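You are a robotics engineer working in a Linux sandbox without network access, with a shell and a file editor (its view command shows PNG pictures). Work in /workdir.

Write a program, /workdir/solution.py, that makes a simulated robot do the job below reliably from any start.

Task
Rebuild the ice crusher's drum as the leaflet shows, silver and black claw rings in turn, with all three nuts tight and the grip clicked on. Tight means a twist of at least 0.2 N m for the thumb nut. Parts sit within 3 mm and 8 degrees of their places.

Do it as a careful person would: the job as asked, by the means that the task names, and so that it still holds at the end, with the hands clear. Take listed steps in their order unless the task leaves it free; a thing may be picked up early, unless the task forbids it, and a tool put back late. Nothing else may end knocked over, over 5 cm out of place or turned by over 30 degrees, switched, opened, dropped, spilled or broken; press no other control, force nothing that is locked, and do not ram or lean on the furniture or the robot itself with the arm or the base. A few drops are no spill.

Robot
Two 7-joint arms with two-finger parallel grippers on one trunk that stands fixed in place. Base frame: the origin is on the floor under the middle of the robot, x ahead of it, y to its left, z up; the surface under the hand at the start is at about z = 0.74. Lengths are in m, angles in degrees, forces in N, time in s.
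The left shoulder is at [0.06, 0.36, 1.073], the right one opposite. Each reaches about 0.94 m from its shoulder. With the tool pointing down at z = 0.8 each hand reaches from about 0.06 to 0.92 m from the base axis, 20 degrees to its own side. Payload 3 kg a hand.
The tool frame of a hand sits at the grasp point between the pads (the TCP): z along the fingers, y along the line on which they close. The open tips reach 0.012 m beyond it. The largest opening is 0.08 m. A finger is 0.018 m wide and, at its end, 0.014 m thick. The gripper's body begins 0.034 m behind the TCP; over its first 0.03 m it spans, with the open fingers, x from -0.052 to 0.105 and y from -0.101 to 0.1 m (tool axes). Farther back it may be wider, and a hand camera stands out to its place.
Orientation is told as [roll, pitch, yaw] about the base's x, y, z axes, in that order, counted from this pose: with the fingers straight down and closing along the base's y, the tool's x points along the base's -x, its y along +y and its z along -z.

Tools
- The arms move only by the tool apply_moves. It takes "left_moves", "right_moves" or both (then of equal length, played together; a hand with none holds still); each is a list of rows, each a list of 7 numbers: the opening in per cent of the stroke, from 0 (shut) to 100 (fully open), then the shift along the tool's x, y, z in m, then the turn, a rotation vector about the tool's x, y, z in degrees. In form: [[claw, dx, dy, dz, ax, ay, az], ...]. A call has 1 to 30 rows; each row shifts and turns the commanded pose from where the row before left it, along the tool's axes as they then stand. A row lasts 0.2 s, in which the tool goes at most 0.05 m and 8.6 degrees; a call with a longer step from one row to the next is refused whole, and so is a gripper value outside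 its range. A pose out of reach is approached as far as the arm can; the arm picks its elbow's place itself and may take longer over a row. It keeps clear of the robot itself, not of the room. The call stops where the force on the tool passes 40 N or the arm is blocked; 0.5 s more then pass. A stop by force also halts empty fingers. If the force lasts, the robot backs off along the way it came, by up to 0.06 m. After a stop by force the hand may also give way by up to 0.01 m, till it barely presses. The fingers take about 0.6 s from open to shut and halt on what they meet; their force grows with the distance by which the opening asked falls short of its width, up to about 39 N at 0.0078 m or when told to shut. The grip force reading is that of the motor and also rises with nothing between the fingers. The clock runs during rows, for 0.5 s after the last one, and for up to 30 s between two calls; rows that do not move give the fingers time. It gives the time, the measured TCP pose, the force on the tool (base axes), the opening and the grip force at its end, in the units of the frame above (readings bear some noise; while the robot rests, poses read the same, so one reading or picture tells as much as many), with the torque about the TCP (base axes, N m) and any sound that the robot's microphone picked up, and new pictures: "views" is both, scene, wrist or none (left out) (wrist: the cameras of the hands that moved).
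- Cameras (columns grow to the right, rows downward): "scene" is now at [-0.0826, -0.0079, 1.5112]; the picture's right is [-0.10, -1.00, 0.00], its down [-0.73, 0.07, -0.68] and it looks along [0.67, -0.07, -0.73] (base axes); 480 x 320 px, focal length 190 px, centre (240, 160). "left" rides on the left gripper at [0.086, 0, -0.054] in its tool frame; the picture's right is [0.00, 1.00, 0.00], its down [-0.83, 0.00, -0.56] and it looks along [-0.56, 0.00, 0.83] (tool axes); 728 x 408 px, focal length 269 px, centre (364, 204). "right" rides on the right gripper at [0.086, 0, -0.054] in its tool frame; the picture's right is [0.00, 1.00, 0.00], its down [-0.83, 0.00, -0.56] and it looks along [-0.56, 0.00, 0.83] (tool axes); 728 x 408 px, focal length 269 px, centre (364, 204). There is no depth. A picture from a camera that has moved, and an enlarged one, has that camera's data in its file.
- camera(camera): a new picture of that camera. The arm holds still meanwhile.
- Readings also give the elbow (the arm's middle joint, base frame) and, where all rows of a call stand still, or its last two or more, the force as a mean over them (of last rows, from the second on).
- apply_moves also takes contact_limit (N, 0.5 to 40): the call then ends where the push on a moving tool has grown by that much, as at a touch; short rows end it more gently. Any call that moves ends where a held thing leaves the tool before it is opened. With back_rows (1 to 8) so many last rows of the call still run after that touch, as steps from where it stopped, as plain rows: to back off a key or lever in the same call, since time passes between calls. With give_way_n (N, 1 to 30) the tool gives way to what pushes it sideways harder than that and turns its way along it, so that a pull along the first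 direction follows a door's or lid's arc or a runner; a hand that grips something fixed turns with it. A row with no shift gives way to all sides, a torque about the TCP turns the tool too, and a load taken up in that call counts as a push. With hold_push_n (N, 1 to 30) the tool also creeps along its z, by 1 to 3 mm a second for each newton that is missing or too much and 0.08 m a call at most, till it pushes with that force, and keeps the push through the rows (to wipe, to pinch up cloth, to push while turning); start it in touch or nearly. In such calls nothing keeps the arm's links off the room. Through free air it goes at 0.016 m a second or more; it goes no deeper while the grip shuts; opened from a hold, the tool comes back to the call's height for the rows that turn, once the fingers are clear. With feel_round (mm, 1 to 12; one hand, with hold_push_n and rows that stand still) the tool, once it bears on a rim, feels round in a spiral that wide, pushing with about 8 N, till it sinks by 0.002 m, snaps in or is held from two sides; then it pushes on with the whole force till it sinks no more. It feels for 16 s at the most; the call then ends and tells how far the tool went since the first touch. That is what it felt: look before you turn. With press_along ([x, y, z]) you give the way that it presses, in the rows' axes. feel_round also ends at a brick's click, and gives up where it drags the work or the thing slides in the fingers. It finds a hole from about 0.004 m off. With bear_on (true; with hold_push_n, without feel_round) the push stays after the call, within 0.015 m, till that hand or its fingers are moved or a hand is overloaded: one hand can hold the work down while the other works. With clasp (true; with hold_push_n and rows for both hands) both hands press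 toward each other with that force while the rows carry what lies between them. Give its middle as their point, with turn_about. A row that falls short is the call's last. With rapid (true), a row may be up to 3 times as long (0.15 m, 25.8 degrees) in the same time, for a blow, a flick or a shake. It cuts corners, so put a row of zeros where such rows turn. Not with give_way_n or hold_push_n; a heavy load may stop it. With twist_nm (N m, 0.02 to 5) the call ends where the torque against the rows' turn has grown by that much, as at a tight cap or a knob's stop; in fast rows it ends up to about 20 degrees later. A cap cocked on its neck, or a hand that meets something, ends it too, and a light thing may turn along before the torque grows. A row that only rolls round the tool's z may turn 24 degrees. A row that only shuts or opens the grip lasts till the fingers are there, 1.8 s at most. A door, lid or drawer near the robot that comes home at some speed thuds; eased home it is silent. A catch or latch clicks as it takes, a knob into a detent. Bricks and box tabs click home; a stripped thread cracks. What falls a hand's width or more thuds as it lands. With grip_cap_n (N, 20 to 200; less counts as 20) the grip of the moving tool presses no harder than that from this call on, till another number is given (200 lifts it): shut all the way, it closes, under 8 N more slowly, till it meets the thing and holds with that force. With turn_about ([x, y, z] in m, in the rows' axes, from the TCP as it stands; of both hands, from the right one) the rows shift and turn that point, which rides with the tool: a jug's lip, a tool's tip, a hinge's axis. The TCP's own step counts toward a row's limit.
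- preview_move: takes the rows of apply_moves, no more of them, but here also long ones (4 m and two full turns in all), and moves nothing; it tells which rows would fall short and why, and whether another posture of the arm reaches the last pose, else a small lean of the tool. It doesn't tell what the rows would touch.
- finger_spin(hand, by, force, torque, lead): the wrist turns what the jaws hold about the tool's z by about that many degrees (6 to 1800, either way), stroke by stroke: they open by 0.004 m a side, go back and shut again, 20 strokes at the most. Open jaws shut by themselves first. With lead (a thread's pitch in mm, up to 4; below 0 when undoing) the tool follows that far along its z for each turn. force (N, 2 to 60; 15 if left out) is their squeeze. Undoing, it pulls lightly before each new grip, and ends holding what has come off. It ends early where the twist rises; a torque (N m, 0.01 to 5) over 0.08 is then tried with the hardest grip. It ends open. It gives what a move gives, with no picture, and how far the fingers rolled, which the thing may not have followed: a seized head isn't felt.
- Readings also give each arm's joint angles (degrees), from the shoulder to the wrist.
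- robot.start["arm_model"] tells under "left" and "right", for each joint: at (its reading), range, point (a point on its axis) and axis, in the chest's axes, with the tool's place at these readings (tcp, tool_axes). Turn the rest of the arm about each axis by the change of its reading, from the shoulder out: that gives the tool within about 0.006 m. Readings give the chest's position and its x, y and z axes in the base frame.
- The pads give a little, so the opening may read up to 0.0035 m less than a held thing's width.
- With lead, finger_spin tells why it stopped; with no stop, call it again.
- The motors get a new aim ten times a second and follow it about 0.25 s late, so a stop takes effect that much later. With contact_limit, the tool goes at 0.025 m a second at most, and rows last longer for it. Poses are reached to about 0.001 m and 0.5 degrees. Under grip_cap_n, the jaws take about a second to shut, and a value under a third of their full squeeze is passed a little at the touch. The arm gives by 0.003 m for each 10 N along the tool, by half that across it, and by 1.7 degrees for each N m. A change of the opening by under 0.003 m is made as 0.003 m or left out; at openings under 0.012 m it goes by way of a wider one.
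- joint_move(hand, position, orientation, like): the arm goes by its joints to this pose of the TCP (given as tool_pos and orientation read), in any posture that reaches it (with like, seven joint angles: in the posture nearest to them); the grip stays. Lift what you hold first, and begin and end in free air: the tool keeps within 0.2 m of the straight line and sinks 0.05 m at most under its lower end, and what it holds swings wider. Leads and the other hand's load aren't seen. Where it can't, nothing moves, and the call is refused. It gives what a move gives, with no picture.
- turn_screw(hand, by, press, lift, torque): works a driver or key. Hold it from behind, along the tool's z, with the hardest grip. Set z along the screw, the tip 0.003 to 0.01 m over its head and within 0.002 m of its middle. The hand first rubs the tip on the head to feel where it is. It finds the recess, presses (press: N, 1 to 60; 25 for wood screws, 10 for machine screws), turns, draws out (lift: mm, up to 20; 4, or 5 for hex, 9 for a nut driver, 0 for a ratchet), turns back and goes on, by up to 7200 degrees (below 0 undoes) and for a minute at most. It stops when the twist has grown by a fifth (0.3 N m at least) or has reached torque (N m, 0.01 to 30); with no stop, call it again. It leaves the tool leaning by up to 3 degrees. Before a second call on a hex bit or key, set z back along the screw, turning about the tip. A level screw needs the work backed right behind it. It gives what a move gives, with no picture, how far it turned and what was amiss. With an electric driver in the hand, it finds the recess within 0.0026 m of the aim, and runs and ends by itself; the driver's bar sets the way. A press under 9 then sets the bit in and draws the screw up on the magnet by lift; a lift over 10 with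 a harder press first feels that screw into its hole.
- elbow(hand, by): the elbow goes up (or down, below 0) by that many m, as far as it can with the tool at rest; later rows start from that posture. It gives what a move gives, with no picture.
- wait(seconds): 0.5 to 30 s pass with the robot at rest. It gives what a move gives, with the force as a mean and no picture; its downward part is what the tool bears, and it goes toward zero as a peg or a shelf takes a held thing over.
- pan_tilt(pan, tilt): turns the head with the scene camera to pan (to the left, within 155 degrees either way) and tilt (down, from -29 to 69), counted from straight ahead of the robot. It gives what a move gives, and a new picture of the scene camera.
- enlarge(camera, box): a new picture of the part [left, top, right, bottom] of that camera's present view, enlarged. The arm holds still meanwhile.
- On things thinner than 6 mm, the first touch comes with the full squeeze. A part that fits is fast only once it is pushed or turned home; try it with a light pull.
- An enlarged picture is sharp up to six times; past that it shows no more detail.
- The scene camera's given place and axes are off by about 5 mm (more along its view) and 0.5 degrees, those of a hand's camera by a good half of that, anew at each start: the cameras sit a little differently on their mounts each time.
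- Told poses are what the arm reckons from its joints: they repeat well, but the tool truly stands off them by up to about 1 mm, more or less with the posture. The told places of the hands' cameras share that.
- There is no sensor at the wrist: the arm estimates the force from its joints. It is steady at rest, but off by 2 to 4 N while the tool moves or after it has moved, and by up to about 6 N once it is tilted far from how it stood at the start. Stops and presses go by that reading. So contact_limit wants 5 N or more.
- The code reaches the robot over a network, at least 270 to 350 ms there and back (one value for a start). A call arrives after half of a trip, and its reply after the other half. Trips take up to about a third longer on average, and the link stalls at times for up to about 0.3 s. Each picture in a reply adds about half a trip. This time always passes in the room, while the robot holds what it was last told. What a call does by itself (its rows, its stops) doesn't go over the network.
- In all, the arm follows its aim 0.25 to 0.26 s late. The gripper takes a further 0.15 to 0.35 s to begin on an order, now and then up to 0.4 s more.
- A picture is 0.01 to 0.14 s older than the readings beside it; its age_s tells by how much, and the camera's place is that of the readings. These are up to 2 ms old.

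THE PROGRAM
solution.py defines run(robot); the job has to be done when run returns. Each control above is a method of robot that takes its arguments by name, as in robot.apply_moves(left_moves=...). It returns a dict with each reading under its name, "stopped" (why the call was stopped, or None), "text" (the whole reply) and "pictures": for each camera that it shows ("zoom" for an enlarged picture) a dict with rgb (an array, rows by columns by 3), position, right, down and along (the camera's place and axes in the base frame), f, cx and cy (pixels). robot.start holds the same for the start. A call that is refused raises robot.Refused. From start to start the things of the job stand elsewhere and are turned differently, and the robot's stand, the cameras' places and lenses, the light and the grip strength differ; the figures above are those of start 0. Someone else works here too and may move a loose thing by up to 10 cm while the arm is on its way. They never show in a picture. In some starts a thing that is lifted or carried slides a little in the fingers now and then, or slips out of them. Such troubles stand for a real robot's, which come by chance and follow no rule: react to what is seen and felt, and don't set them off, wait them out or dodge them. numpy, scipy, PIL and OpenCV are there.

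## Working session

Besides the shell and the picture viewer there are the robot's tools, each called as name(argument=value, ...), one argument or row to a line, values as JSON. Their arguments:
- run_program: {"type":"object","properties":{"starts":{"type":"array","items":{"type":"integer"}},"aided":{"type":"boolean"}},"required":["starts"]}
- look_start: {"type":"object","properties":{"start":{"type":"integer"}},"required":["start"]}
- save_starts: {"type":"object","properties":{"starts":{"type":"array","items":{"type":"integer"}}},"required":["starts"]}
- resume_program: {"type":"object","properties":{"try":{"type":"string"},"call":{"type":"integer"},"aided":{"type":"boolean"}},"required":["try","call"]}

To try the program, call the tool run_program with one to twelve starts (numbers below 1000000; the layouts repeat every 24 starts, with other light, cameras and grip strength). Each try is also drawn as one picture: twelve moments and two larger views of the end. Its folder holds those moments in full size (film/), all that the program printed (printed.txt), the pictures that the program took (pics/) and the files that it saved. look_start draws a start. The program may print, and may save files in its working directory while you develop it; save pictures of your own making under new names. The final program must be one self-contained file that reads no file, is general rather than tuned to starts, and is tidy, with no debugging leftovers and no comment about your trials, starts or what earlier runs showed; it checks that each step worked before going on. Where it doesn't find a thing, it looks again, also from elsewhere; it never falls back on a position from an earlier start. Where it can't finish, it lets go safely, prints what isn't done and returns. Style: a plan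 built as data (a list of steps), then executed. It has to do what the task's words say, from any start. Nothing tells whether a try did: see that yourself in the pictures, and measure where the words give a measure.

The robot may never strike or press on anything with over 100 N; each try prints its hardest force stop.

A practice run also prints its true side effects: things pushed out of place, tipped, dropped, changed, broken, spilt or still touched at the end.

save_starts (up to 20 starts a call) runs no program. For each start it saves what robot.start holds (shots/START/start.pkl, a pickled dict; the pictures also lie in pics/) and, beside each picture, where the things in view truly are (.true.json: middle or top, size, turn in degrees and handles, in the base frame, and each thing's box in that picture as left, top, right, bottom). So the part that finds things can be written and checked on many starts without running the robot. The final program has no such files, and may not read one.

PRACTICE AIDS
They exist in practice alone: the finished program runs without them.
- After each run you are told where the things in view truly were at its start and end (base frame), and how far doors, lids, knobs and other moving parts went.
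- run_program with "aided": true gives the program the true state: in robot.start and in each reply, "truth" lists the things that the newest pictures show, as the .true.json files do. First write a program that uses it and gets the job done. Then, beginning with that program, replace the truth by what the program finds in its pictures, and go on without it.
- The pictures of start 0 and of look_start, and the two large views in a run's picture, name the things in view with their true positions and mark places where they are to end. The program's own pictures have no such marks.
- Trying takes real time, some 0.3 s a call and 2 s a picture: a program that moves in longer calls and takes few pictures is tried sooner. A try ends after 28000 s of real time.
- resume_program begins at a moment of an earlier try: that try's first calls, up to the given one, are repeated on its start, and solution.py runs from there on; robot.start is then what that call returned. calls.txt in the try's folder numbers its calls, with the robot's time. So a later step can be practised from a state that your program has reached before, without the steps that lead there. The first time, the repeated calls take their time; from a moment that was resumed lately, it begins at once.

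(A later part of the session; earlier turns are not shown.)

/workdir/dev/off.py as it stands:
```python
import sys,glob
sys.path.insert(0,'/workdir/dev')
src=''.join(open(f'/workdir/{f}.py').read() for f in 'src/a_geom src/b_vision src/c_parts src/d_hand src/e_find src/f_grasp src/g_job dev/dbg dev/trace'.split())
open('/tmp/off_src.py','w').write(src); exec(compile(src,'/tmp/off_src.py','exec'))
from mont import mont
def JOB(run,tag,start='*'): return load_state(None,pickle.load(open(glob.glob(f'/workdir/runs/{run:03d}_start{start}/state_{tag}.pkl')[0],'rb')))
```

```bash
cd /workdir; sed -n 1,440p src/g_job.py
```

```text
# ---------------------------------------------------------------- the plan

class Step(NamedTuple):
    name: str
    kind: Kind
    shape: Shape
    seat: np.ndarray    # where the part ends, in the base's frame
    tip: float          # the top of the post that it goes on
    threaded: float     # the height from which the post guides it home
    finish: str         # slide, press or screw

    @property
    def most_lean(self):
        return 0 if self.finish == "screw" else 30

    @property
    def slack(self):
        """How far above its seat the part may be seen. What goes on both rods is drawn down by their nuts."""
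        return (4.5 if self.kind in (COMB, PLATE) else 2.5) * MM


SHAFT, RODS, PIN = 0.1375, 0.1055, 0.137
CRANK_SEAT = shift(z=0.1075)


def level_steps(level):
    colour, shape = (("silver", SILVER), ("black", BLACK))[level % 2]
    return [Step(f"{colour} ring {level + 1}", RING, shape, shift(z=0.014 * level), SHAFT, 0.102, "slide"),
            Step(f"comb {level + 1}", COMB, COMB.shape, shift(0.047, 0, 0.014 * level), RODS, 0.095, "slide")]


PLAN = [
    *(step for level in range(6) for step in level_steps(level)),
    Step("top plate", PLATE, PLATE.shape, shift(z=0.084), SHAFT, 0.097, "slide"),
    Step("bush", BUSH, BUSH.shape, shift(z=0.094), SHAFT, 0.101, "press"),
    Step("first rod nut", NUT, NUT.shape, shift(0.047, 0.030, 0.094), RODS, RODS - 0.0035, "screw"),
    Step("second rod nut", NUT, NUT.shape, shift(0.047, -0.030, 0.094), RODS, RODS - 0.0035, "screw"),
    Step("crank", CRANK, CRANK.shape, CRANK_SEAT, SHAFT, 0.112, "slide"),
    Step("thumb nut", NUT, NUT.shape, shift(z=0.1255), SHAFT, SHAFT - 0.0035, "screw"),
    Step("grip", GRIP, GRIP.shape, shift(-0.080, 0, 0.1165), PIN, 0.128, "press"),
]
PITCH, SNUG, TIGHT = 1.25 * MM, 0.32, 0.48
PUSHES = ((15, 0.003), (28, 0.003), (40, 0.003), (40, 0.005))   # the force in N, and the step that sets the speed
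TRAVEL, STAND_OFF, HOVER = 0.955, 0.06, SHAFT + 0.035
LONGEST_SLIDE = {RING: 0.088, COMB: 0.078}      # from higher up they land hard
MEETING_PLACE, TURNING_PLACES = (0.54, 0.0, 1.04), [(0.52, 0.22, 1.12), (0.50, 0.28, 1.12), (0.57, 0.28, 1.17), (0.47, 0.25, 1.08)]
TRIES = 8
SURVEYS = [     # two rows of pictures, each as x, spin and lean, and their distances to the side
    (((0.44, 0, 20), (0.64, 0, 15)), (0.10, 0.17, 0.24, 0.31)),
    (((0.54, 0, 20), (0.82, 180, -20)), (0.04, 0.11, 0.18, 0.25)),
    (((0.38, 0, 20), (0.72, 180, -20)), (0.17, 0.24, 0.31, 0.38)),
]
WAYS = {"home": 0.0, "over": 4.0, "aside": 3.0}     # what it costs to go on from a grasp in each way
HOME, ASIDE = {"home": 0.0}, {"aside": 0.0}
PLAYS = ((0.012, 0.0), (0.007, 0.4), (0.004, 1.5))  # how much wider than the part the fingers open, and at what cost
MOST_CROWDING = 7.0
SHOVES = np.vstack([ngon(length, 16) for length in (0.06, 0.03, 0.015)]) @ np.eye(2, 3)
LEANS = np.vstack([(0, 0), *(ngon(lean, 8 + lean // 2, lean) for lean in range(5, 51, 5))]) @ np.eye(2, 3)


# ---------------------------------------------------------------- moving about and looking

def raised(T, *others):
    """T lifted till the hand, turned as in any of these poses, passes over the posts."""
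    tilt = np.radians(min(90, max(angle(S[:3, 2], -UP) for S in (T, *others))))
    height = TRAVEL + max(0.0, 0.105 * np.sin(tilt) - 0.036 * np.cos(tilt) - 0.012)
    return shift(z=max(0.0, height - T[2, 3])) @ T


def unhindered(stopped):
    if stopped:
        raise Trouble(f"the hand was stopped on its way: {stopped}")


class Bench:
    """Both hands, and what they know of the table."""

    def __init__(self, robot):
        self.hands = [Hand(robot, "left"), Hand(robot, "right")]
        self.base, self.loose, self.done = None, [], []
        self.nest = None        # where the base belongs, while it stands elsewhere
        self.misses = []        # the poses at which the fingers failed in this step
        self.lost = []          # where the hands were in trouble since all parts were last seen
        self.tries = 0          # how often this step has failed
        self.at_post = False    # whether this step's part has been brought to its post
        self.mat = self.clutter = np.zeros((0, 3))

    def other(self, hand):
        return self.hands[hand is self.hands[0]]

    def route(self, hand, goal):
        """Up, across and down to the goal, swinging toward the robot if something tall stands in the way."""
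        first, last = raised(hand.aim, goal), raised(goal, hand.aim)
        tall = self.clutter[self.clutter[:, 2] > TRAVEL - 0.05]
        routes = [[first, shift(-pull) @ first, shift(-pull) @ last, last] for pull in (0.0, 0.06, 0.12)]
        room = lambda route: min(0.02, *(clearance(T, STROKE, tall) for T in hand.path(route, 0.04, 15)))
        return [*max(routes, key=room), goal]

    def swing(self, hand, goal):
        """Turn the hand a long way, to point as it does in the goal, high up on its own side."""
        for place in TURNING_PLACES:
            start, end = (pose(T[:3, :3], np.multiply(place, (1, hand.sign, 1))) for T in (hand.aim, goal))
            unhindered(hand.sweep(raised(hand.aim), start))
            with suppress(Refusal):
                return unhindered(hand.swing(end, hand.posture(goal)[1]))
        raise Trouble(f"the {hand.side} arm finds no way round")

    def travel(self, hand, goal, opening=None):
        if hand.offering:
            self.swing(hand, goal)
            hand.offering = False
        distance, degrees = apart(hand.aim, goal)
        unhindered(hand.sweep(*([goal] if distance < 0.02 and degrees < 10 else self.route(hand, goal)), opening=opening))

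    def park(self, hand):
        if not hand.parked:
            self.travel(hand, hand.rest)

    def go(self, hand, goal, opening=None):
        """Bring a hand to a pose in free air, with the other one out of its way."""
        self.park(self.other(hand))
        self.travel(hand, goal, opening)

    def calibrate(self):
        for hand in self.hands:
            for x, lean in ((0.45, 20), (0.35, 30), (0.50, 10)):
                self.go(hand, upright((x, 0.22 * hand.sign, 1.0), lean=(0, lean, 0)))
                if hand.calibrate():
                    break
            else:
                raise Trouble(f"the {hand.side} camera does not show its fingers")

    def built(self):
        return [Part(STAND, self.base)] + [Part(step.kind, self.base @ step.seat, step.shape) for step in self.done]

    def nest_points(self):
        top = [(x, y, -0.008 * (abs(x - 0.007) > 0.063 or abs(y) > 0.05 or self.nest is not None))
               for x in np.arange(-0.066, 0.082, 0.004) for y in np.arange(-0.06, 0.061, 0.004)]
        return put(self.base if self.nest is None else self.nest, top)

    def blocks(self, but=None):
        return [(part.shape, part.pose) for part in self.built() if part.kind is not but]

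    def look_along(self, hand, x, spin, lean, sides):
        """A row of pictures from above, with the camera at this x and these distances to the hand's own side."""
        tool, views = upright((0, 0, 0), spin, (0, lean, 0)), []
        for side in sides:
            station = shift(*(x, side * hand.sign, 1.08) - (tool @ CAMERA_IN_TOOL)[:3, 3]) @ tool
            self.go(hand, station, STROKE)
            views.append(hand.look(blocks=self.blocks() if self.done else []))
            views[-1].station = hand, station
        return views

    def look_closer(self, part, views):
        """These views again, enlarged round the part."""
        close = []
        for view in views:
            self.go(*view.station, STROKE)
            close.append(view.station[0].look_at(part.shape, part.pose, 0.02, self.blocks() if self.done else []))
        return close

    def likely_places(self):
        """Where a part that has got lost may lie: on the base, on the drum, or where a hand was in trouble."""
        top = max([0.0] + [step.seat[2, 3] + 0.008 for step in self.done])
        on_base = [put(self.base, (0.01, 0, z)) for z in sorted({-0.014, 0.0, min(top, 0.094), top})] if self.base is not None else []
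        return on_base + [np.r_[place[:2], TABLE + z] for place in self.lost[-2:] for z in (0.01, 0.025)]

    def survey(self, caught=None):
        """Find the base, the loose parts, the mat and the clutter. While parts are missing, look again from other places."""
        to_do, rows, found = PLAN[len(self.done) + bool(caught):], [], []
        known = (self.built() if self.done else []) + ([caught] if caught else [])
        earlier = self.loose + ([] if self.done or self.base is None else [Part(STAND, self.base)])
        wanted = Counter([STAND] * (not self.done) + [step.kind for step in to_do])
        for lines, sides in SURVEYS:
            fresh = [self.look_along(hand, *line, sides[::order]) for hand in self.hands for line, order in zip(lines, (-1, 1))]
            rows += fresh
            found += find_parts(sum(fresh, []), wanted - Counter(part.kind for part in found), known + found, earlier,
                                self.likely_places(), self.look_closer)
            self.base = next((part.pose for part in found if part.kind is STAND), self.base)
            if len(found) == sum(wanted.values()):
                self.lost = []
                break
        rings = sorted((part for part in found if part.kind is RING), key=lambda ring: ring.darkest)
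        for rank, ring in enumerate(rings):
            ring.dye(rank < sum(step.shape is BLACK for step in to_do) if len(rings) == wanted[RING] else ring.darkest < -1.6)
        self.loose, self.mat = [part for part in found if part.kind is not STAND], find_mat(sum(rows, []))
        if self.base is None or not len(self.mat):
            raise Trouble("the base is not to be seen")
        self.clutter = find_clutter([pair for row in rows for pair in zip(row, row[1:])], found + known, self.mat)

    def strays(self):
        """The loose parts that lie on the base or reach over it, the uppermost first."""
        def over(part):
            points = put(inv(self.base), part.points())
            return ((points > (*BASE.low[:2], -2 * MM)) & (points < BASE.high)).all(1).any()

        return sorted(filter(over, self.loose), key=lambda part: -part.middle[2])

    def inspect(self, hand, part):
        """Measure a loose part from near by."""
        view = hand.look_at(part.shape, part.pose, 0.012, [] if part.kind is STAND else self.blocks())
        fit = best_lie(part.shape, [part.pose @ twin for twin in part.kind.twins], [view], (9, 9, 0), (2.5, 1.5, 0.7, 0.4))
        if fit.score < 0.4:
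            raise Trouble(f"the {part.kind.name} is not where it was seen")
        part.pose = fit.pose
        part.settle()

    def in_hand(self, hand, blocks=()):
        """Measure how the hand's load sits in the fingers."""
        shape, held = hand.load.shape, hand.load.pose
        view = hand.look_at(shape, hand.pose @ held, 0.008, blocks)
        fit = Fit(shape, view.tool @ held, [view], spread(2, 4))
        if fit.score < 0.6:
            starts = [view.tool @ turn("y", a) @ held @ turn("z", b) for a in (0, -10, 10, -20, 20) for b in (0, -10, 10)]
            fits = [Fit(shape, aligned(shape, T, [view], (6, 6, 6)), [view], spread(3, 6), most=200) for T in starts]
            fit = max(fit, *fits, key=lambda f: f.score)
        if fit.score < 0.3:
            raise Trouble("the part is not to be seen in the hand")
        hand.load.pose = inv(view.tool) @ fit.pose

    def find_base(self, hand, blocks=()):
        """The base as this hand sees it from where it is. One picture tells little of depth, so its height is averaged."""
        low = 0.014 * sum(done.kind is RING for done in self.done) - 0.014
        around = put(self.base, [(x, y, z) for x in (-0.03, 0.07) for y in (-0.045, 0.045) for z in (low, 0.14)])
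        view = hand.look(around, [*self.blocks(but=STAND), *blocks])
        fit = Fit(BASE, aligned(BASE, self.base, [view], (4, 4, 0), step=0.5), [view], spread(2, 0.25, 0.7, 1.0), (1.5, 0.7, 0.4))
        if fit.score < 0.35:
            return self.base
        hand.heights.append(fit.pose[2, 3])
        ray = put(fit.pose, (0, 0, RODS)) - view.eye
        base = shift(*ray / ray[2] * (np.mean(hand.heights) - fit.pose[2, 3])) @ fit.pose
        self.base = levelled(base, put(base, (0, 0, RODS)))
        return base

    def find_seat(self, step, hand, blocks=()):
        """Measure the step's post; returns the pose of the seat on it."""
        base = self.find_base(hand, blocks)
        if step.kind is not GRIP:
            return base @ step.seat
        view = hand.look_at(CRANK.shape, self.base @ CRANK_SEAT, 0.008, [*self.blocks(but=CRANK), *blocks])
        fit = max((Fit(CRANK.shape, self.base @ CRANK_SEAT @ turn("z", a), [view], spread(1, 1, 3), (2, 1, 0.5))
                   for a in range(-14, 15, 2)), key=lambda f: f.score)
        if fit.score < 0.35:
            raise Trouble("the crank's pin is not to be seen")
        return fit.pose @ inv(CRANK_SEAT) @ step.seat

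    def on_post(self, step, hand, seat, least):
        """Where the step's part is seen: on its seat with at least this score, or clearly caught above it; else None."""
        shape, corners, span = step.shape, put(seat, step.shape.corners(0.008)), step.tip - step.seat[2, 3] + 0.006

        def best(rises, cants, doubt):
            view = hand.look(np.vstack([corners, corners + rises[-1] * UP]), self.blocks())
            fits = [Fit(shape, shift(z=rise) @ seat @ cant, [view], doubt, (2.5, 1, 0.5), most=200) for rise in rises for cant in cants]
            return max(((fit.score, fit.pose) for fit in fits if fit.pose[2, 3] > seat[2, 3] - 3.5 * MM), key=lambda f: f[0], default=(0, None))

        score, seated = best(np.array([-2, 0, 2]) * MM, [LEVEL_POSE], spread(0.5, 1, 3, 2))
        if score < 0.6:
            caught_score, caught = best(np.arange(0, span, 0.003), tilts([0], [0]) + tilts([7, 14], (0, 90, 180, 270)), spread(2, 4, 4, 2))
            if caught_score > max(0.55, score + 0.1):
                return caught
        return seated if score > least else None


# ---------------------------------------------------------------- choosing a grasp

class Planner(Bench):
    """Works out how to get at a part."""

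    def hazards(self, part):
        """What the hand has to keep off at this part, the two tall sorts first."""
        near = lambda points, reach: points[np.linalg.norm(points[:, :2] - part.middle[:2], axis=1) < reach]
        table = np.stack(np.meshgrid(*[np.arange(-0.16, 0.16, 0.006)] * 2, [0]), -1).reshape(-1, 3) + (*part.middle[:2], TABLE)
        ground = np.vstack([near(table, 0.06), table[::4], near(self.mat, 0.06), near(self.mat[::29], 0.16)])
        others = np.vstack([self.nest_points()] + [p.points()[::3] for p in self.loose if p is not part])
        built = np.vstack([self.nest_points()] + [p.points()[::7] for p in self.built()])
        clutter = near(self.clutter, 0.2)
        low = clutter[:, 2] < TABLE + 0.04
        return [(near(built, 0.25), {7: 0.3, 2.5: 10.0}), (clutter[~low], {16: 0.15, 6: 0.6, 0: 3.0}),
                (ground, {1.5: 3.0}), (part.points(), {1.5: 1.0}), (near(others, 0.2), {4: 0.4, 0: 1.0}), (clutter[low], {4: 0.2})]

    def seated(self, step, hand, held, near):
        """The tool's pose with the part on its seat, turned as its symmetry allows to suit the arm."""
        tools = [self.base @ step.seat @ turn("z", a) @ inv(held) for a in np.arange(0, 360, max(step.kind.period, 15))]
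        return min(tools, key=lambda T: hand.effort(T) + abs(hand.unwound(T) - hand.unwound(near)) / 1000)

    def release_height(self, tool, opening):
        """How far above this pose the hand has to stay to keep off what is built."""
        points = np.vstack([part.points()[::2] for part in self.built()])
        points, low, high = points[points[:, 2] > tool[2, 3] - 0.06], -0.2 * MM, 0.16
        while high - low > 0.2 * MM:
            rise = (low + high) / 2
            free = clearance(shift(z=rise) @ tool, opening, points, 0.1, 2 * MM) > 1.2 * MM
            low, high = (low, rise) if free else (rise, high)
        return max(high, 0.0)

    def way_home(self, step, hand, grasp, near):
        """The tool's poses over the post and at its lowest, and their cost; none if this grasp can't bring the part there."""
        seat, height = self.seated(step, hand, inv(grasp.tool), near), step.seat[2, 3]
        hover = shift(z=HOVER - height) @ seat
        rise = self.release_height(seat, grasp.width + 0.006) if hand.stretch(hover) < 1 else np.inf
        if rise > (0.5 * MM if step.finish == "screw" else step.threaded - height):
            return [], np.inf
        hard = rise > LONGEST_SLIDE.get(step.kind, np.inf)
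        return [hover, shift(z=rise) @ seat], 3 * hard + 2 * hand.strain(seat) ** 6 + 3 * hand.stretch(hover) ** 2

    def partner(self, step, taker, held, width):
        """The cost and the grasp with which the taker gets a part that the other hand holds so, and can bring it home."""
        giver = put(inv(held), hand_points(width + 0.008))
        hazards = [(giver[::37], {1: 9.0}), (giver, {2.5: 4.0, 12: 0.1}),
                   (Part(step.kind, LEVEL_POSE, step.shape).points()[::3], {1.5: 1.0})]
        options = [(grasp.cost + grasp.lean / 30, grasp) for grasp in GRASPS[step.shape] if grasp.lean <= step.most_lean]
        for cost, grasp in cheapest(options, lambda grasp: crowding(grasp.tool, grasp.width + 0.010, hazards, 6), most=6):
            if self.way_home(step, taker, grasp, taker.aim)[0]:
                return cost, grasp
        return np.inf, None

    @staticmethod
    def offered(step, held):
        """A nut goes on either way up, so the side that faces away from the hand counts as its top."""
        return held @ about(NUT.shape.middle, UPSIDE_DOWN) if step.kind is NUT and held[2, 2] < 0 else held

    def awkwardness(self, hand, tool):
        """The cost of reaching across, near the arm's limits, or to a pose that has failed before."""
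        strain, stretch = hand.strain(tool), hand.stretch(tool)
        failed = sum(np.less(apart(miss, tool), (0.012, 25)).all() for miss in self.misses)
        return 4 * max(0, -hand.sign * tool[1, 3]) + strain ** 4 + 2 * stretch ** 2 + 4 * failed if strain < 0.95 and stretch < 1 else np.inf

    def options(self, step, part, ways):
        """Every choice for this part, with what it costs in free space."""
        steepest = 48 if part.middle[2] < TABLE + 0.035 else 70
        for grasp in GRASPS[step.shape]:
            tilt = angle(part.pose[:3, :3] @ grasp.tool[:3, 2], -UP)
            skews = grasp.skews if tilt < steepest else ()
            rights = abs(grasp.tool[2, 1]) < 0.1 if step.kind is NUT else grasp.lean <= 60 and step.kind is not GRIP
            direct = "home" if grasp.lean <= step.most_lean else "over"
            onward = {way: ways[way] * (1 if rights or way == direct else 3) + grasp.lean / 30 * (way == "home")
                      for way in (direct, "aside") if way in ways}
            for skew, hand in product(skews, self.hands):
                cost = grasp.cost + tilt / 25 + abs(skew) / 15 + self.awkwardness(hand, Choice(part, hand, grasp, skew, 0, "").tool)
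                for way, (play, extra) in product(onward, PLAYS):
                    yield cost + extra + onward[way], Choice(part, hand, grasp, skew, play, way)

    def pushes(self, part):
        """Shifts for this part, each with its cost: it should get away from tall things without meeting a kerb."""
        points, things = part.points()[::5, :2], np.vstack([self.nest_points(), self.clutter, self.mat, *map(Part.points, self.built())])
        posts = put(self.base, [(0, 0, 0), (0.047, 0.03, 0), (0.047, -0.03, 0)])
        tall = [cKDTree(things[:, :2]) for things in (posts, self.clutter[self.clutter[:, 2] > TABLE + 0.04])]
        kerbs = cKDTree(things[things[:, 2] > part.foot[2] + 3 * MM, :2])

        def drawback(push):
            blocked = [(kerbs.query(points + t * push[:2])[0] < 3.5 * MM).mean() for t in np.linspace(0, 1, 7)]
            room = [min(tree.query((part.middle + push)[:2])[0], 0.14) for tree in tall]
            return 40 * (max(blocked) - blocked[0]) + 60 * (0.28 - sum(room)) + 25 * (push[0] + 0.06) + 3 * (push @ push < 0.02 ** 2)

        return [(drawback(push), push) for push in SHOVES]

    def shoves(self, part):
        """Choices to push this part with a finger's end, roughly clear of all else, with what they cost in free space."""
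        points, middle, floor = part.points()[::5], part.middle, part.foot[2]
        things, skyline = np.vstack([self.mat, *(points for points, _ in self.hazards(part)[:2])]), np.full((120, 120), TABLE)
        cells = lambda spots: tuple(np.clip((spots - middle)[:, :2] / 0.005 + 60, 0, 119).astype(int).T)
        np.maximum.at(skyline, cells(things), things[:, 2])
        tilted = Rotation.from_rotvec(LEANS, degrees=True).as_matrix()
        turns = (tilted[:, None] @ [upright((0, 0, 0), spin)[:3, :3] for spin in range(0, 360, 10)]).reshape(-1, 3, 3)
        rises = np.resize([rise for rise in (0.003, 0.008, 0.013) if rise < np.ptp(points[:, 2]) - 0.005], len(turns))
        pushes = self.pushes(part)
        for opening, side in ((0.0, 1), (STROKE, 1), (STROKE, -1)):
            ends, probes = (FINGER_END + (0, opening / 2, 0)) * (1, side, 1) @ turns.transpose(0, 2, 1), hand_points(opening)
            probes, centres = probes[scattered(probes, 150)], ends.mean(1)
            for (cost, push), hand in product(pushes, self.hands):
                way = unit(push)
                behind = ((points - middle) @ way)[np.abs((points - middle) @ np.cross(UP, way)) < 0.014].min() - 0.005
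                at = middle - centres + np.outer(behind - ((ends - centres[:, None]) @ way).max(1), way)
                at[:, 2] = floor + rises - ends[..., 2].min(1)
                free = np.flatnonzero(np.linalg.norm(at - WRIST * turns[..., 2] - hand.shoulder, axis=1) < REACH)
                for probe, moved in product(probes, (0 * push, push)):
                    spots = at[free] + turns[free] @ probe + moved
                    free = free[spots[:, 2] > skyline[cells(spots)] + 1 * MM]
                for k in free[:60]:
                    tool = pose(turns[k], at[k])
                    choice = Choice(part, hand, Grasp(inv(part.pose) @ tool, opening, 0, 0, ()), 0, 0, "shove", push)
                    yield cost + 100 * rises[k] + angle(tool[:3, 2], -UP) / 25 + self.awkwardness(hand, tool), choice

    def choices(self, step, parts, ways):
        """The choices whose crowding is bearable, the cheapest first, each with its cost and its path on to the post."""
        hazards, known = {part: self.hazards(part) for part in parts}, {}

        def once(key, work, *arguments):
            if key not in known:
                known[key] = work(*arguments)
            return known[key]

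        def squeeze(choice):
            tool, around = choice.tool, hazards[choice.part]
            cost = crowding(tool, choice.opening, around, MOST_CROWDING)
            for rise in (0.0, 0.04, 0.08)[:3 * (cost < MOST_CROWDING)]:
                cost = max(cost, crowding(shift(z=rise) @ tool @ shift(z=-STAND_OFF), max(choice.opening, 0.045), around[:2]))
            return cost if cost < MOST_CROWDING else np.inf

        def surcharge(choice):
            return once((choice.part, id(choice.grasp), choice.skew, choice.play), squeeze, choice)

        def onward(choice):
            if choice.onward == "home":
                return once((choice.hand, id(choice.grasp)), self.way_home, step, choice.hand, choice.grasp, choice.tool)
            if choice.onward == "over":
                held, taker = self.offered(step, inv(choice.grasp.tool)), self.other(choice.hand)
                return [], once((taker, *held[:3, 2:].round(4).flat), self.partner, step, taker, held, choice.grasp.width)[0] / 2
            if choice.onward == "shove":
                path, around = [shift(*choice.push * t) @ choice.tool for t in (0.33, 0.67, 1)], hazards[choice.part]
                cost = max(crowding(tool, choice.opening, around[:3] + around[4:], MOST_CROWDING) for tool in path)
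                return path, cost if cost < MOST_CROWDING else np.inf
            return [], 0.0

        options = [option for part in parts for option in (self.options(step, part, ways) if ways else self.shoves(part))]
        for cost, choice in cheapest(options, surcharge, lambda choice: onward(choice)[1]):
            yield cost, choice, onward(choice)[0]

    def choose(self, step, parts, ways):
        """The cheapest choice that the arm can carry out; None if there is none. With no ways to go on, it is a shove."""
        for _, choice, home in islice(self.choices(step, parts, ways), 60):
            self.park(self.other(choice.hand))
            if choice.hand.reaches(raised(choice.tool @ shift(z=-STAND_OFF)), choice.tool, raised(choice.tool), *home):
                return choice

    def hemmed_in(self):
        """The loose parts by the base that could not be taken in their turn, each with its step."""
        later, nest, found = copy(self), cKDTree(self.nest_points()[:, :2]), []
        later.base, later.nest = self.base if self.nest is None else self.nest, None
        for part in self.loose:
            if nest.query(part.middle[:2])[0] < 0.08:
                number = max(number for number, step in enumerate(PLAN) if step.shape is part.shape)
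                later.done, later.loose = PLAN[:number], [part]
                if next(later.choices(PLAN[number], [part], WAYS), None) is None:
                    found.append((PLAN[number], part))
        return found
```

```bash
cd /workdir; sed -n 441,860p src/g_job.py; cat src/h_run.py; cat dev/mk.sh; cat dev/t28.py
```

```text
# ---------------------------------------------------------------- taking hold

class Handler(Planner):
    """Picks parts up, passes them from hand to hand and sets them down."""

    def reach_in(self, choice):
        """Bring the fingers from the stand-off to their place at a part; tells whether they got there."""
        hand, tool = choice.hand, choice.tool
        hand.move(tool @ shift(z=-STAND_OFF), opening=choice.opening, settle=1)
        for _ in range(2):
            if not hand.move(tool, contact_limit=8, step=0.01, settle=1):
                break
        return apart(hand.pose, tool)[0] < 3 * MM

    def back_out(self, choice):
        self.misses.append(choice.tool)
        choice.hand.jaws(choice.opening)
        choice.hand.move(choice.tool @ shift(z=-STAND_OFF), step=0.02)
        raise Trouble(f"the fingers did not get at the {choice.part.kind.name}")

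    def grip(self, choice):
        """Bring the open fingers round a part and shut them."""
        part, hand, width = choice.part, choice.hand, choice.grasp.width
        if not (self.reach_in(choice) and width - 4.5 * MM < hand.jaws(0) < max(width, choice.opening - choice.play) + 4.5 * MM):
            self.back_out(choice)
        hand.load = Part(part.kind, inv(hand.pose) @ choice.tool @ inv(choice.grasp.tool), part.shape)

    def close_in(self, step, choice, ways):
        """Go to the chosen part and look at it from near by; returns the choice that suits what is seen there."""
        part, hazards = choice.part, self.hazards(choice.part)[:3]
        for looks_left in (2, 1, 0):
            planned, cost = choice.tool, crowding(choice.tool, choice.opening, hazards)
            self.go(choice.hand, planned @ shift(z=-STAND_OFF), max(choice.opening, 0.045))
            self.inspect(choice.hand, part)
            as_planned = np.less(apart(choice.tool, planned), (0.008, 7)).all()
            if as_planned and crowding(choice.tool, choice.opening, hazards) < cost + 2 or not looks_left:
                return choice
            choice = self.choose(step, [part], ways)
            if choice is None:
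                raise Trouble(f"there is no way to get at the {part.kind.name}")

    def take(self, choice):
        """Pick a part up, back along the hand's axis or, if it would catch so, straight up. One on its post is only gripped."""
        def snags(way):
            points = np.vstack([put(T @ inv(choice.tool), choice.part.points()) for T in hand.path(way, 0.005, 8)])
            return sum(shape.fills(put(inv(T), points)).sum() for shape, T in self.blocks())

        hand, lifted = choice.hand, shift(z=0.008) @ choice.tool
        self.grip(choice)
        if choice.part in self.loose:
            self.loose.remove(choice.part)
            hand.move(*min([lifted, lifted @ shift(z=-STAND_OFF)], [shift(z=STAND_OFF) @ lifted], key=snags), step=0.02)
        if not hand.holding:
            raise Trouble(f"the {choice.part.kind.name} has left the fingers")

    def shove(self, choice):
        """Push a part out of its corner, and look where it has got to."""
        if not self.reach_in(choice):
            self.back_out(choice)
        hand = choice.hand
        hand.move(shift(*choice.push) @ choice.tool, contact_limit=12, step=0.005)
        hand.move(shift(*choice.push * -0.08) @ hand.aim)
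        hand.move(hand.aim @ shift(z=-STAND_OFF), step=0.02)
        self.loose.remove(choice.part)
        self.misses = []
        self.survey()

    def hand_over(self, step, giver):
        """Pass the part to the other hand, which takes it the right way up. Returns that hand."""
        taker, load = self.other(giver), giver.load
        self.travel(giver, raised(giver.aim))
        self.in_hand(giver)
        load.pose = self.offered(step, load.pose)
        _, grasp = self.partner(step, taker, load.pose, giver.width)
        if grasp is None:
            raise Trouble("the other hand cannot get at the part")
        across = Rotation.align_vectors([(0, giver.sign, 0)], [grasp.tool[:3, 2] - load.pose[2, :3]])[0].as_matrix()
        places = [shift(*MEETING_PLACE) @ turn("y", a) @ pose(across) @ shift(*-grasp.tool[:3, 3]) for a in range(0, 360, 20)]
        place = min(places, key=lambda T: giver.posture(T @ inv(load.pose))[0] + taker.posture(T @ grasp.tool)[0])
        offer, ready = place @ inv(load.pose), place @ grasp.tool @ shift(z=-STAND_OFF)
        for hand, goal in ((taker, ready), (giver, offer)):
            hand.offering = True
            self.swing(hand, goal)
        unhindered(giver.move(offer, settle=1))
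        unhindered(taker.move(shift(y=0.08 * taker.sign) @ ready, opening=max(grasp.width + 0.010, 0.045)))
        self.in_hand(giver)
        told = giver.carried
        taker.move(told @ grasp.tool @ shift(z=-STAND_OFF), settle=1)
        taker.load = Part(load.kind, inv(taker.pose) @ told, load.shape)
        self.in_hand(taker, giver.fingers())
        if apart(taker.carried, told)[0] < 4 * MM:
            told = shift(*gap(taker.carried, told)[:3] / 2) @ told
        self.grip(Choice(Part(load.kind, told, load.shape), taker, grasp, 0, 0.010, "home"))
        giver.jaws(giver.width + 0.008)
        giver.move(giver.aim @ shift(z=-0.08), step=0.02)
        self.park(giver)
        return taker

    def free_spot(self, hand):
        """A place with room for the hand's load, well away from the nest: on the mat or, for the base, in front of it."""
        nest, ground, radius = self.nest_points(), self.mat, hand.load.shape.radius
        if hand.load.kind is STAND:
            ground, radius = ground[ground[:, 0] < ground[:, 0].min() + 0.2] - (0.2, 0, MAT), 0.08
        things = np.vstack([part.points()[::3] for part in self.loose] + [self.clutter, nest])
        spots, on_ground = ground[::7], cKDTree(ground[:, :2])
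        off_edge = np.max([on_ground.query(spots[:, :2] + side)[0] for side in ngon(radius + 0.01, 8)], axis=0)
        room = np.minimum(cKDTree(things[:, :2]).query(spots[:, :2])[0], radius + 0.05)
        from_nest = np.minimum(np.linalg.norm(spots - nest.mean(0), axis=1), radius + 0.17)
        from_arm = np.linalg.norm(spots[:, :2] - (0.55, 0.1 * hand.sign), axis=1)
        return spots[(room + 0.3 * from_nest - 2 * off_edge - 0.1 * from_arm).argmax()]

    def set_down(self, hand):
        """Put what the hand holds on a free place, as level as the hand allows. Returns that part."""
        kind, shape = hand.load.kind, hand.load.shape
        self.travel(hand, hand.rest if hand.offering else raised(hand.aim))
        with suppress(Trouble):
            self.in_hand(hand)
        spot, options = self.free_spot(hand), []
        for spin, lean in product(range(0, 360, 30), range(-45, 46, 15)):
            part = Part(kind, upright(spot, spin) @ turn("y", lean) @ hand.load.pose, shape)
            part.pose = shift(*spot - (*part.middle[:2], part.foot[2])) @ part.pose
            tilt, tool = apart(levelled(part.pose, spot, kind is GRIP), part.pose)[1], part.pose @ inv(hand.load.pose)
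            swing = abs(hand.unwound(tool) - hand.unwound(hand.aim))
            options.append((tilt / 12 + abs(lean) / 45 + swing / 300 + hand.effort(tool), tool))
        hazards = self.hazards(part)
        tools = cheapest(options, lambda tool: crowding(tool, hand.width + 0.012, hazards[kind is STAND:3] + hazards[4:]))
        tool = next((T for _, T in tools if hand.reaches(raised(T), T)), None)
        if tool is None:
            raise Trouble(f"there is no place for the {kind.name}")
        self.go(hand, shift(z=0.04) @ tool)
        for _ in range(2):
            if hand.holding and hand.pose[2, 3] > tool[2, 3] + 3 * MM:
                hand.move(shift(z=-3 * MM) @ tool, contact_limit=7, step=0.004, settle=1)
        part.pose = hand.carried
        part.pose = levelled(part.pose, part.foot, kind is GRIP)
        part.settle()
        if kind is STAND:
            self.base = part.pose
        else:
            self.loose.append(part)
        self.release(hand)
        return part

    @staticmethod
    def release(hand):
        hand.jaws(hand.width + 0.012)
        hand.move(hand.aim @ shift(z=-STAND_OFF), step=0.02)

    def hold_base(self):
        """Take the bare base by the square of its shaft, and measure that hold. Returns the hand."""
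        base, hand = Part(STAND, self.base), self.hands[int(self.nest_points()[:, 1].mean() < 0)]
        choices = [Choice(base, hand, Grasp(upright((0, 0, 0.12), a), 8.3 * MM, 0, 0, ()), 0, 0.016, "aside") for a in ALONG_X]
        choice = min(choices, key=lambda choice: hand.effort(choice.tool))
        self.go(hand, choice.tool @ shift(z=-STAND_OFF), 0.045)
        self.inspect(hand, base)
        self.grip(choice)
        self.in_hand(hand)
        if self.nest is None:
            self.nest = levelled(hand.carried, hand.carried[:3, 3])
        hand.move(shift(z=0.02) @ hand.aim, step=0.005)
        return hand

    def nestle(self, hover):
        """Put the base back into its nest. One corner dips in first and is drawn against the two cleats beside it."""
        hand, dipped = self.hold_base(), about((BASE.high[0], *BASE.low[1:]), turn("x", 4) @ turn("y", 2.5))
        self.go(hand, shift(z=0.012) @ self.nest @ inv(hand.load.pose))
        self.in_hand(hand)
        way = [((-2, 4, 9), dipped), ((-2, 4, hover), dipped), ((-2, -3, hover), dipped), ((1, -3, hover), dipped),
               ((1, -3, hover), LEVEL_POSE), ((0.5, -1, -1), LEVEL_POSE)]
        hand.move(*(self.nest @ shift(*np.array(at) * MM) @ tilt @ inv(hand.load.pose) for at, tilt in way),
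                  step=0.002, contact_limit=20, settle=1)
        self.in_hand(hand)
        if not np.less(apart(hand.carried, self.nest), (2.2 * MM, 1.5)).all():
            raise Trouble("the base has not gone back into its nest")
        self.base, self.nest = self.nest, None
        self.release(hand)

    def make_room(self):
        """While the posts are bare, bring out the parts that the drum would hem in, if need be with the base set aside."""
        self.survey()
        for step, part in self.hemmed_in():
            choice = self.choose(step, [part], ASIDE)
            if choice is None and self.nest is None:
                self.set_down(self.hold_base())
                choice = self.choose(step, [part], ASIDE)
            if choice and self.tries < TRIES / 2:
                choice = self.close_in(step, choice, ASIDE)
                self.take(choice)
                self.set_down(choice.hand)
        if self.nest is not None:
            self.nestle(1 + (self.tries + 1) % 3)

    def approach(self, step, parts, ways):
        """Bring a hand to the best of these loose parts; returns that choice. If none can be taken, one is shoved instead."""
        choice = self.choose(step, parts, ways)
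        shove = self.choose(step, parts, None) if choice is None or len(self.misses) >= 2 else None
        if shove:
            return self.shove(self.close_in(step, shove, None))
        if choice is None:
            raise Trouble(f"there is no way to take the {step.kind.name}")
        return self.close_in(step, choice, ways)

    def clear_base(self, keep=None):
        """Set aside what lies on the base, down to a part of the shape to keep."""
        for _ in range(4):
            stray = next(iter(self.strays()), None)
            if stray is None or stray.shape is keep:
                return
            choice = self.approach(next(step for step in PLAN if step.shape is stray.shape), [stray], ASIDE)
            if choice:
                self.take(choice)
                self.set_down(choice.hand)

    def pick(self, step):
        """Get a loose part into a hold that is fit to bring it home, one on or by the base first. Returns the hand."""
        part = None
        for _ in range(6):
            self.clear_base(step.shape)
            parts = [loose for loose in self.loose if loose.shape is step.shape]
            if not parts:
                raise Trouble(f"no {step.kind.name} for it is to be seen")
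            close = [loose for loose in parts if np.linalg.norm((loose.middle - self.base[:3, 3])[:2]) < 0.11]
            first = [stray for stray in self.strays() if stray in parts] or [part] * (part in parts) or close * (self.tries < TRIES / 2)
            choice = self.approach(step, first or parts, WAYS)
            if choice:
                self.take(choice)
                if choice.onward != "aside":
                    return choice.hand if choice.onward == "home" else self.hand_over(step, choice.hand)
                part = self.set_down(choice.hand)
        raise Trouble(f"the {step.kind.name} does not come into a fit hold")

    def pick_caught(self, step, part):
        """Take hold again of a part that has caught on its post. Returns the hand."""
        self.clear_base()
        choice = self.choose(step, [part], HOME)
        if choice is None:
            raise Trouble(f"there is no way to take the {step.kind.name}")
        choice = self.close_in(step, choice, HOME)
        self.take(choice)
        return choice.hand

    def let_go(self):
        """Get both hands empty and out of the way."""
        for hand in sorted(self.hands, key=lambda h: h.holding):
            if not hand.holding and not hand.parked:
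                hand.move(hand.aim @ shift(z=-0.05), step=0.02)
            for _ in range(3):
                try:
                    if hand.holding:
                        self.set_down(hand)
                    self.park(hand)
                    break
                except Trouble:
                    hand.move(raised(hand.aim))
                    hand.lift_elbow()


# ---------------------------------------------------------------- putting in place

class Job(Handler):
    """Carries out the steps of the plan."""

    def lower(self, hand, lowest, slack):
        """Lower the hand to this pose, coaxing its load where it catches; tells whether it got there within the slack."""
        def wiggle():
            hand.push(8, *(about(hand.carried[:3, 3], turn("z", a)) @ hand.aim for a in (4, -4, 0)), twist_nm=0.4)

        for coax in (None, lambda: hand.push(10), wiggle, lambda: hand.push(10, feel_round=2)):
            if coax:
                coax()
                lowest = shift(z=min(0.0, lowest[2, 3] - hand.pose[2, 3])) @ hand.pose
            hand.move(lowest, step=0.005, contact_limit=8, settle=1)
            if not hand.holding:
                raise Trouble(f"the {hand.load.kind.name} has left the fingers")
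            if hand.pose[2, 3] < lowest[2, 3] + slack:
                return True
        return False

    def put_on(self, step, hand):
        """Thread the held part on its post and lower it as far as the hand can go. Returns its seat.

        What goes on both rods is canted, so that the hole next to the fingers enters first and draws the other into line.
        """
        height, bottom, both_rods = step.seat[2, 3], step.seat[2, 3] + step.shape.low[2], step.kind in (COMB, PLATE)
        for _ in range(4):
            tool = self.seated(step, hand, hand.load.pose, hand.pose)
            self.go(hand, shift(z=HOVER - bottom) @ tool)
            self.in_hand(hand, self.blocks())
            seat = self.find_seat(step, hand, [(step.shape, hand.carried)])
            spin = heading((inv(seat) @ tool @ hand.load.pose)[:3, 0])
            tool = seat @ turn("z", spin - wrap(spin, step.kind.period)) @ inv(hand.load.pose)
            rise = self.release_height(tool, hand.width + 0.006) + 0.5 * MM
            base, entry = seat @ inv(step.seat), shift(z=step.tip - bottom) @ tool
            side = np.sign(put(inv(base), tool[:3, 3])[1]) * both_rods
            entry = base @ about((0.047, 0.03 * side, RODS), turn("x", -2.7 * side)) @ inv(base) @ entry
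            hand.move(shift(z=0.005) @ entry, step=0.02, contact_limit=12, settle=1)
            if both_rods:
                if not self.lower(hand, shift(z=-0.007) @ entry, 3 * MM):
                    continue
                tool = shift(*gap(hand.aim, entry)[:2]) @ tool
                hand.move(shift(z=hand.aim[2, 3] - tool[2, 3] - 1 * MM) @ tool, contact_limit=12)
            if self.lower(hand, shift(z=rise) @ tool, max(1 * MM, step.threaded + 1 * MM - height - rise)):
                if both_rods:
                    self.in_hand(hand, self.blocks())
                if not both_rods or angle(hand.carried[:3, 2], UP) < 5 and hand.carried[2, 3] < base[2, 3] + RODS - 0.006:
                    return seat
        raise Trouble("it does not go on its post")

    def withdraw(self, step, hand):
        """Let go of the part on its post and lift the hand clear."""
        if hand.holding:
            hand.jaws(hand.width + 0.006)
        clear = self.base[2, 3] + max(HOVER, step.seat[2, 3] + 0.07) + 0.02
        hand.move(shift(z=max(0.0, clear - hand.aim[2, 3])) @ hand.aim, settle=1)

    def slide(self, step, hand, seat, part):
        """The part slides home by itself."""
        self.withdraw(step, hand)

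    def press(self, step, hand, seat, part):
        """Push the part home with the finger ends, harder each time. The grip has to click; the bush makes no sound."""
        self.withdraw(step, hand)
        top = put(seat, step.shape.high * UP) + 0.012 * UP
        tool = upright(top, spin_and_lean(hand.aim)[0])
        self.travel(hand, shift(z=max(0.06, hand.aim[2, 3] - top[2])) @ tool,
                    0.016 if step.tip > step.seat[2, 3] + step.shape.high[2] else 0.0)
        hand.move(shift(z=part[2, 3] - seat[2, 3] + 0.004) @ tool, step=0.02, contact_limit=10, settle=1)
        clicked = lambda: step.kind is GRIP and any(either.clicked for either in self.hands)
        for newtons, speed in PUSHES:
            hand.move(shift(z=-0.035) @ tool, step=speed, contact_limit=newtons)
            if clicked() or step.kind is BUSH and newtons == 40 and hand.pose[2, 3] < top[2] + 3 * MM:
                break
        self.withdraw(step, hand)
        if step.kind is GRIP and not clicked():
            raise Trouble("it has not clicked")

    def screw(self, step, hand, seat, part):
        """Run the nut down till the twist rises, and tighten it. Tells whether it was felt to come tight."""
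        def spin(degrees, torque):
            sunk = seat[2, 3] + 0.0145 - hand.pose[2, 3]
            if sunk > 1 * MM and not hand.holding:
                hand.move(shift(z=sunk) @ hand.pose)
            return hand.spin(degrees, PITCH, torque)

        if not hand.holding:
            nut = Part(NUT, upright(part[:3, 3], spin_and_lean(hand.aim)[0]) @ inv(DOWN))
            choice = Choice(nut, hand, Grasp(upright((0, 0, 0.0145)), 26.7 * MM, 0, 0, ()), 0, 0.012, "home")
            self.travel(hand, shift(z=STAND_OFF) @ choice.tool, choice.opening)
            self.grip(choice)
            if part[2, 3] > seat[2, 3] + step.slack:
                hand.spin(-720, PITCH, TIGHT)
                hand.jaws(0)
                hand.push(8)
        tight = False
        for _ in range(3):
            if tight or not any(spin(1800, SNUG) for _ in range(4)):
                break
            tight = spin(200, TIGHT) or spin(90, SNUG)
        self.withdraw(step, hand)
        return tight

    def sight(self, step):
        """Look for the step's part on its post, from several sides. Returns a hand above it, the seat and the part's pose."""
        place = put(self.base @ step.seat, (0, 0, 0))
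        hand = self.hands[int(place[1] < 0)]
        for spin in (0, 60, -60):
            self.go(hand, upright((*place[:2], self.base[2, 3] + 0.2), spin), 0.05)
            seat = self.find_seat(step, hand)
            part = self.on_post(step, hand, seat, 0.5)
            if part is not None:
                break
        return hand, seat, part

    def attempt(self, step):
        """One try at a step. A later try first looks at the post, if the part got so far, and else at the whole table."""
        hand, seat, part = self.sight(step) if self.at_post else (None, None, None)
        above = part is not None and step.finish == "slide" and part[2, 3] > seat[2, 3] + step.slack
        caught = Part(step.kind, part, step.shape) if above else None
        if self.tries > bool(caught) and (part is None or caught):
            self.survey(caught)
        if part is None or caught:
            self.at_post = bool(caught)
            hand = self.pick_caught(step, caught) if caught else self.pick(step)
            self.at_post = True
            seat, part = self.put_on(step, hand), hand.carried
            if step.finish == "press" and hand.stretch(upright(seat[:3, 3] + 0.11 * UP)) > 0.9:
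                self.withdraw(step, hand)
                hand, seat, part = self.sight(step)
            if part is None:
                raise Trouble("it is not on its post")
        felt_home = getattr(self, step.finish)(step, hand, seat, part)
        part = self.on_post(step, hand, seat, 0.5 if felt_home else 0.38)
        if not felt_home if part is None else part[2, 3] > seat[2, 3] + step.slack:
            raise Trouble("it is not on its seat")

    def persist(self, name, work):
        """Do a piece of work, in several tries if need be."""
        self.misses, self.at_post = [], False
        for hand in self.hands:
            hand.clicked = False
        for self.tries in range(TRIES):
            try:
                return work()
            except (Trouble, ValueError, IndexError, cv2.error) as trouble:
                print(f"{name}: {trouble}")
                self.lost += [hand.pose[:3, 3] for hand in self.hands if not hand.parked]
                self.let_go()
        raise Trouble(f"{name} failed {TRIES} times")

    def do(self, step):
        self.persist(step.name, lambda: self.attempt(step))
        self.done.append(step)


def run(robot):
    job = Job(robot)
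    try:
        job.calibrate()
        job.persist("making room", job.make_room)
        for step in PLAN:
            job.do(step)
        print("The drum is rebuilt.")
    except Trouble as trouble:
        print(f"Stopped: {trouble}. Not done: {', '.join(step.name for step in PLAN[len(job.done):])}.")
    job.let_go()
#!/bin/bash
# dev build: sources + tracing + experiment; optional 2nd arg = state pickle to embed as STATE
cd /workdir; cat src/a_geom.py src/b_vision.py src/c_parts.py src/d_hand.py src/e_find.py src/f_grasp.py src/g_job.py dev/dbg.py dev/trace.py > solution.py
if [ -n "$2" ]; then python3 -c "
import base64,zlib,sys
print('import base64,zlib\nSTATE=pickle.loads(zlib.decompress(base64.b64decode(%r)))'%base64.b64encode(zlib.compress(open('$2','rb').read())))" >> solution.py; fi
cat dev/$1 >> solution.py; python3 -c "import solution"
# offline plan through a layout
from off import *
import time,sys
def LAY(s): return load_state(None,pickle.load(open(f'/workdir/dev/lay/{s}/state_00.pkl','rb')))
if __name__=='__main__':
  for s in sys.argv[1:]:
    j=LAY(s); print('=====',s,np.round(j.base[:3,3]*1000))
    for step in PLAN:
        t=time.time(); parts=[p for p in j.loose if p.shape is step.shape]
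        r=next(j.choices(step,parts,WAYS),None); t=time.time()-t
        if r is None:
            print(step.name,'NONE %.0fs'%t,np.round(parts[0].middle*1000)); j.loose.remove(parts[0])
        else:
            if r[0]>3 or t>10: print(step.name,'cost %.1f %.0fs'%(r[0],t),tell(j,r[1]))
            j.loose.remove(r[1].part)
        j.done.append(step)
```

```bash
cd /workdir; dev/mk.sh full.py && cd dev && (time timeout 550 python3 t28.py 0 1 2 3 4 5 > /tmp/a.txt 2>&1 &  time timeout 550 python3 t28.py 6 7 8 9 10 11 > /tmp/b.txt 2>&1; wait); cut -c1-200 /tmp/a.txt /tmp/b.txt
```

```text
===== 0 [708. -36. 766.]
silver ring 5 cost 3.8 0s left home at [561. 309. 770.] spin 76 [10. -7.] in part [ 2.  3. 18.] lean 30 skew 0 w 26 open 38 crowd 1.1 
bush cost 4.3 0s right over at [475. -77. 754.] spin 75 [ 0. -0.] in part [-0.  0. -1.] lean 180 skew 0 w 28 open 40 crowd 0.0 
grip cost 6.9 12s right over at [626.  60. 768.] spin 109 [-22.  -8.] in part [ 0.  4. 15.] lean 60 skew 0 w 22 open 34 crowd 0.0 
===== 1 [757.  16. 768.]
comb 5 cost 3.3 2s right home at [ 702. -272.  766.] spin 130 [ 0. -0.] in part [ 0. 27. 14.] lean 0 skew -15 w 16 open 33 crowd 0.0 
comb 6 cost 4.2 1s right home at [ 602. -331.  766.] spin -38 [0. 0.] in part [ 0.  0. 14.] lean 0 skew 0 w 76 open 80 crowd 0.1 
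thumb nut cost 5.3 1s right aside at [ 553. -146.  759.] spin -3 [-0. -0.] in part [0. 5. 6.] lean 90 skew 0 w 27 open 39 crowd 2.1 
grip NONE 18s [839.   5. 763.]
===== 2 [709.  65. 764.]
thumb nut cost 4.7 1s right aside at [507. -36. 762.] spin 166 [  7. -13.] in part [ 1.  5. 14.] lean 30 skew 0 w 27 open 39 crowd 0.7 
grip cost 7.9 7s left over at [739. 168. 774.] spin -100 [-15.   3.] in part [-3. 11. 20.] lean 90 skew 0 w 40 open 52 crowd 1.3 
===== 3 [709.  16. 764.]
grip NONE 17s [797. -44. 763.]
===== 4 [708. -36. 765.]
grip cost 10.1 14s left over at [763.  62. 770.] spin -120 [-14.   8.] in part [0. 7. 4.] lean 105 skew -42 w 22 open 58 crowd 1.1 
===== 5 [708.  67. 767.]
silver ring 5 cost 5.6 0s left home at [508. 393. 768.] spin -38 [18.  5.] in part [-2. -3. 18.] lean 30 skew 0 w 26 open 38 crowd 3.0 
comb 6 cost 3.2 1s right home at [ 704. -257.  771.] spin 13 [ 0. -0.] in part [ 0. 27. 19.] lean 0 skew 15 w 16 open 33 crowd 1.3 
thumb nut cost 9.0 1s right aside at [ 777. -287.  759.] spin -103 [16.  4.] in part [ 1.  2. 14.] lean 15 skew 0 w 27 open 39 crowd 4.4 
grip cost 8.7 10s left over at [750. 175. 772.] spin 150 [-27. -36.] in part [-8.  8. 20.] lean 90 skew 0 w 40 open 52 crowd 0.2 
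===== 6 [708. -33. 767.]
second rod nut cost 5.5 2s right aside at [511. -49. 763.] spin 165 [10. -3.] in part [ 2.  6. 13.] lean 45 skew 0 w 27 open 39 crowd 1.7 
thumb nut cost 5.9 1s right aside at [ 511. -129.  762.] spin -14 [10. -8.] in part [ 1.  5. 12.] lean 45 skew 0 w 27 open 39 crowd 2.0 
grip cost 4.9 1s left over at [626.  91. 767.] spin -104 [-13.   3.] in part [ 0.  3. 11.] lean 105 skew 0 w 22 open 34 crowd 0.0 
===== 7 [759. -85. 765.]
silver ring 5 cost 4.3 0s left home at [873. 224. 770.] spin -14 [-7. -9.] in part [ 2.  3. 18.] lean 30 skew 0 w 26 open 38 crowd 1.2 
grip cost 4.6 2s left over at [788. 192. 768.] spin -54 [0. 0.] in part [ 0.  5. 12.] lean 90 skew 0 w 22 open 34 crowd 0.0 
===== 8 [707. -84. 767.]
grip cost 13.4 12s left aside at [580. 286. 758.] spin -100 [29. -5.] in part [ 0.  6. 33.] lean 60 skew 0 w 22 open 34 crowd 2.9 
===== 9 [710. -85. 765.]
grip cost 7.9 4s left over at [598. 244. 774.] spin -85 [15.  1.] in part [ 3. 11. 20.] lean 90 skew -15 w 40 open 58 crowd 0.4 
===== 10 [708.  64. 766.]
comb 6 cost 3.5 1s right home at [ 651. -246.  771.] spin 41 [ 0. -0.] in part [ 0. 33. 19.] lean 0 skew 0 w 16 open 28 crowd 1.3 
grip cost 5.2 6s left over at [647. 263. 766.] spin -92 [-0.  0.] in part [ 0.  3. 12.] lean 90 skew 0 w 22 open 34 crowd 0.0 
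===== 11 [707.  67. 764.]
grip cost 5.0 6s left over at [569. 292. 767.] spin -115 [-3.  2.] in part [ 0.  3. 12.] lean 90 skew 0 w 22 open 34 crowd 0.0 
real	1m47.327s
user	1m46.960s
sys	0m0.180s

real	2m34.483s
user	2m33.399s
sys	0m0.113s
```

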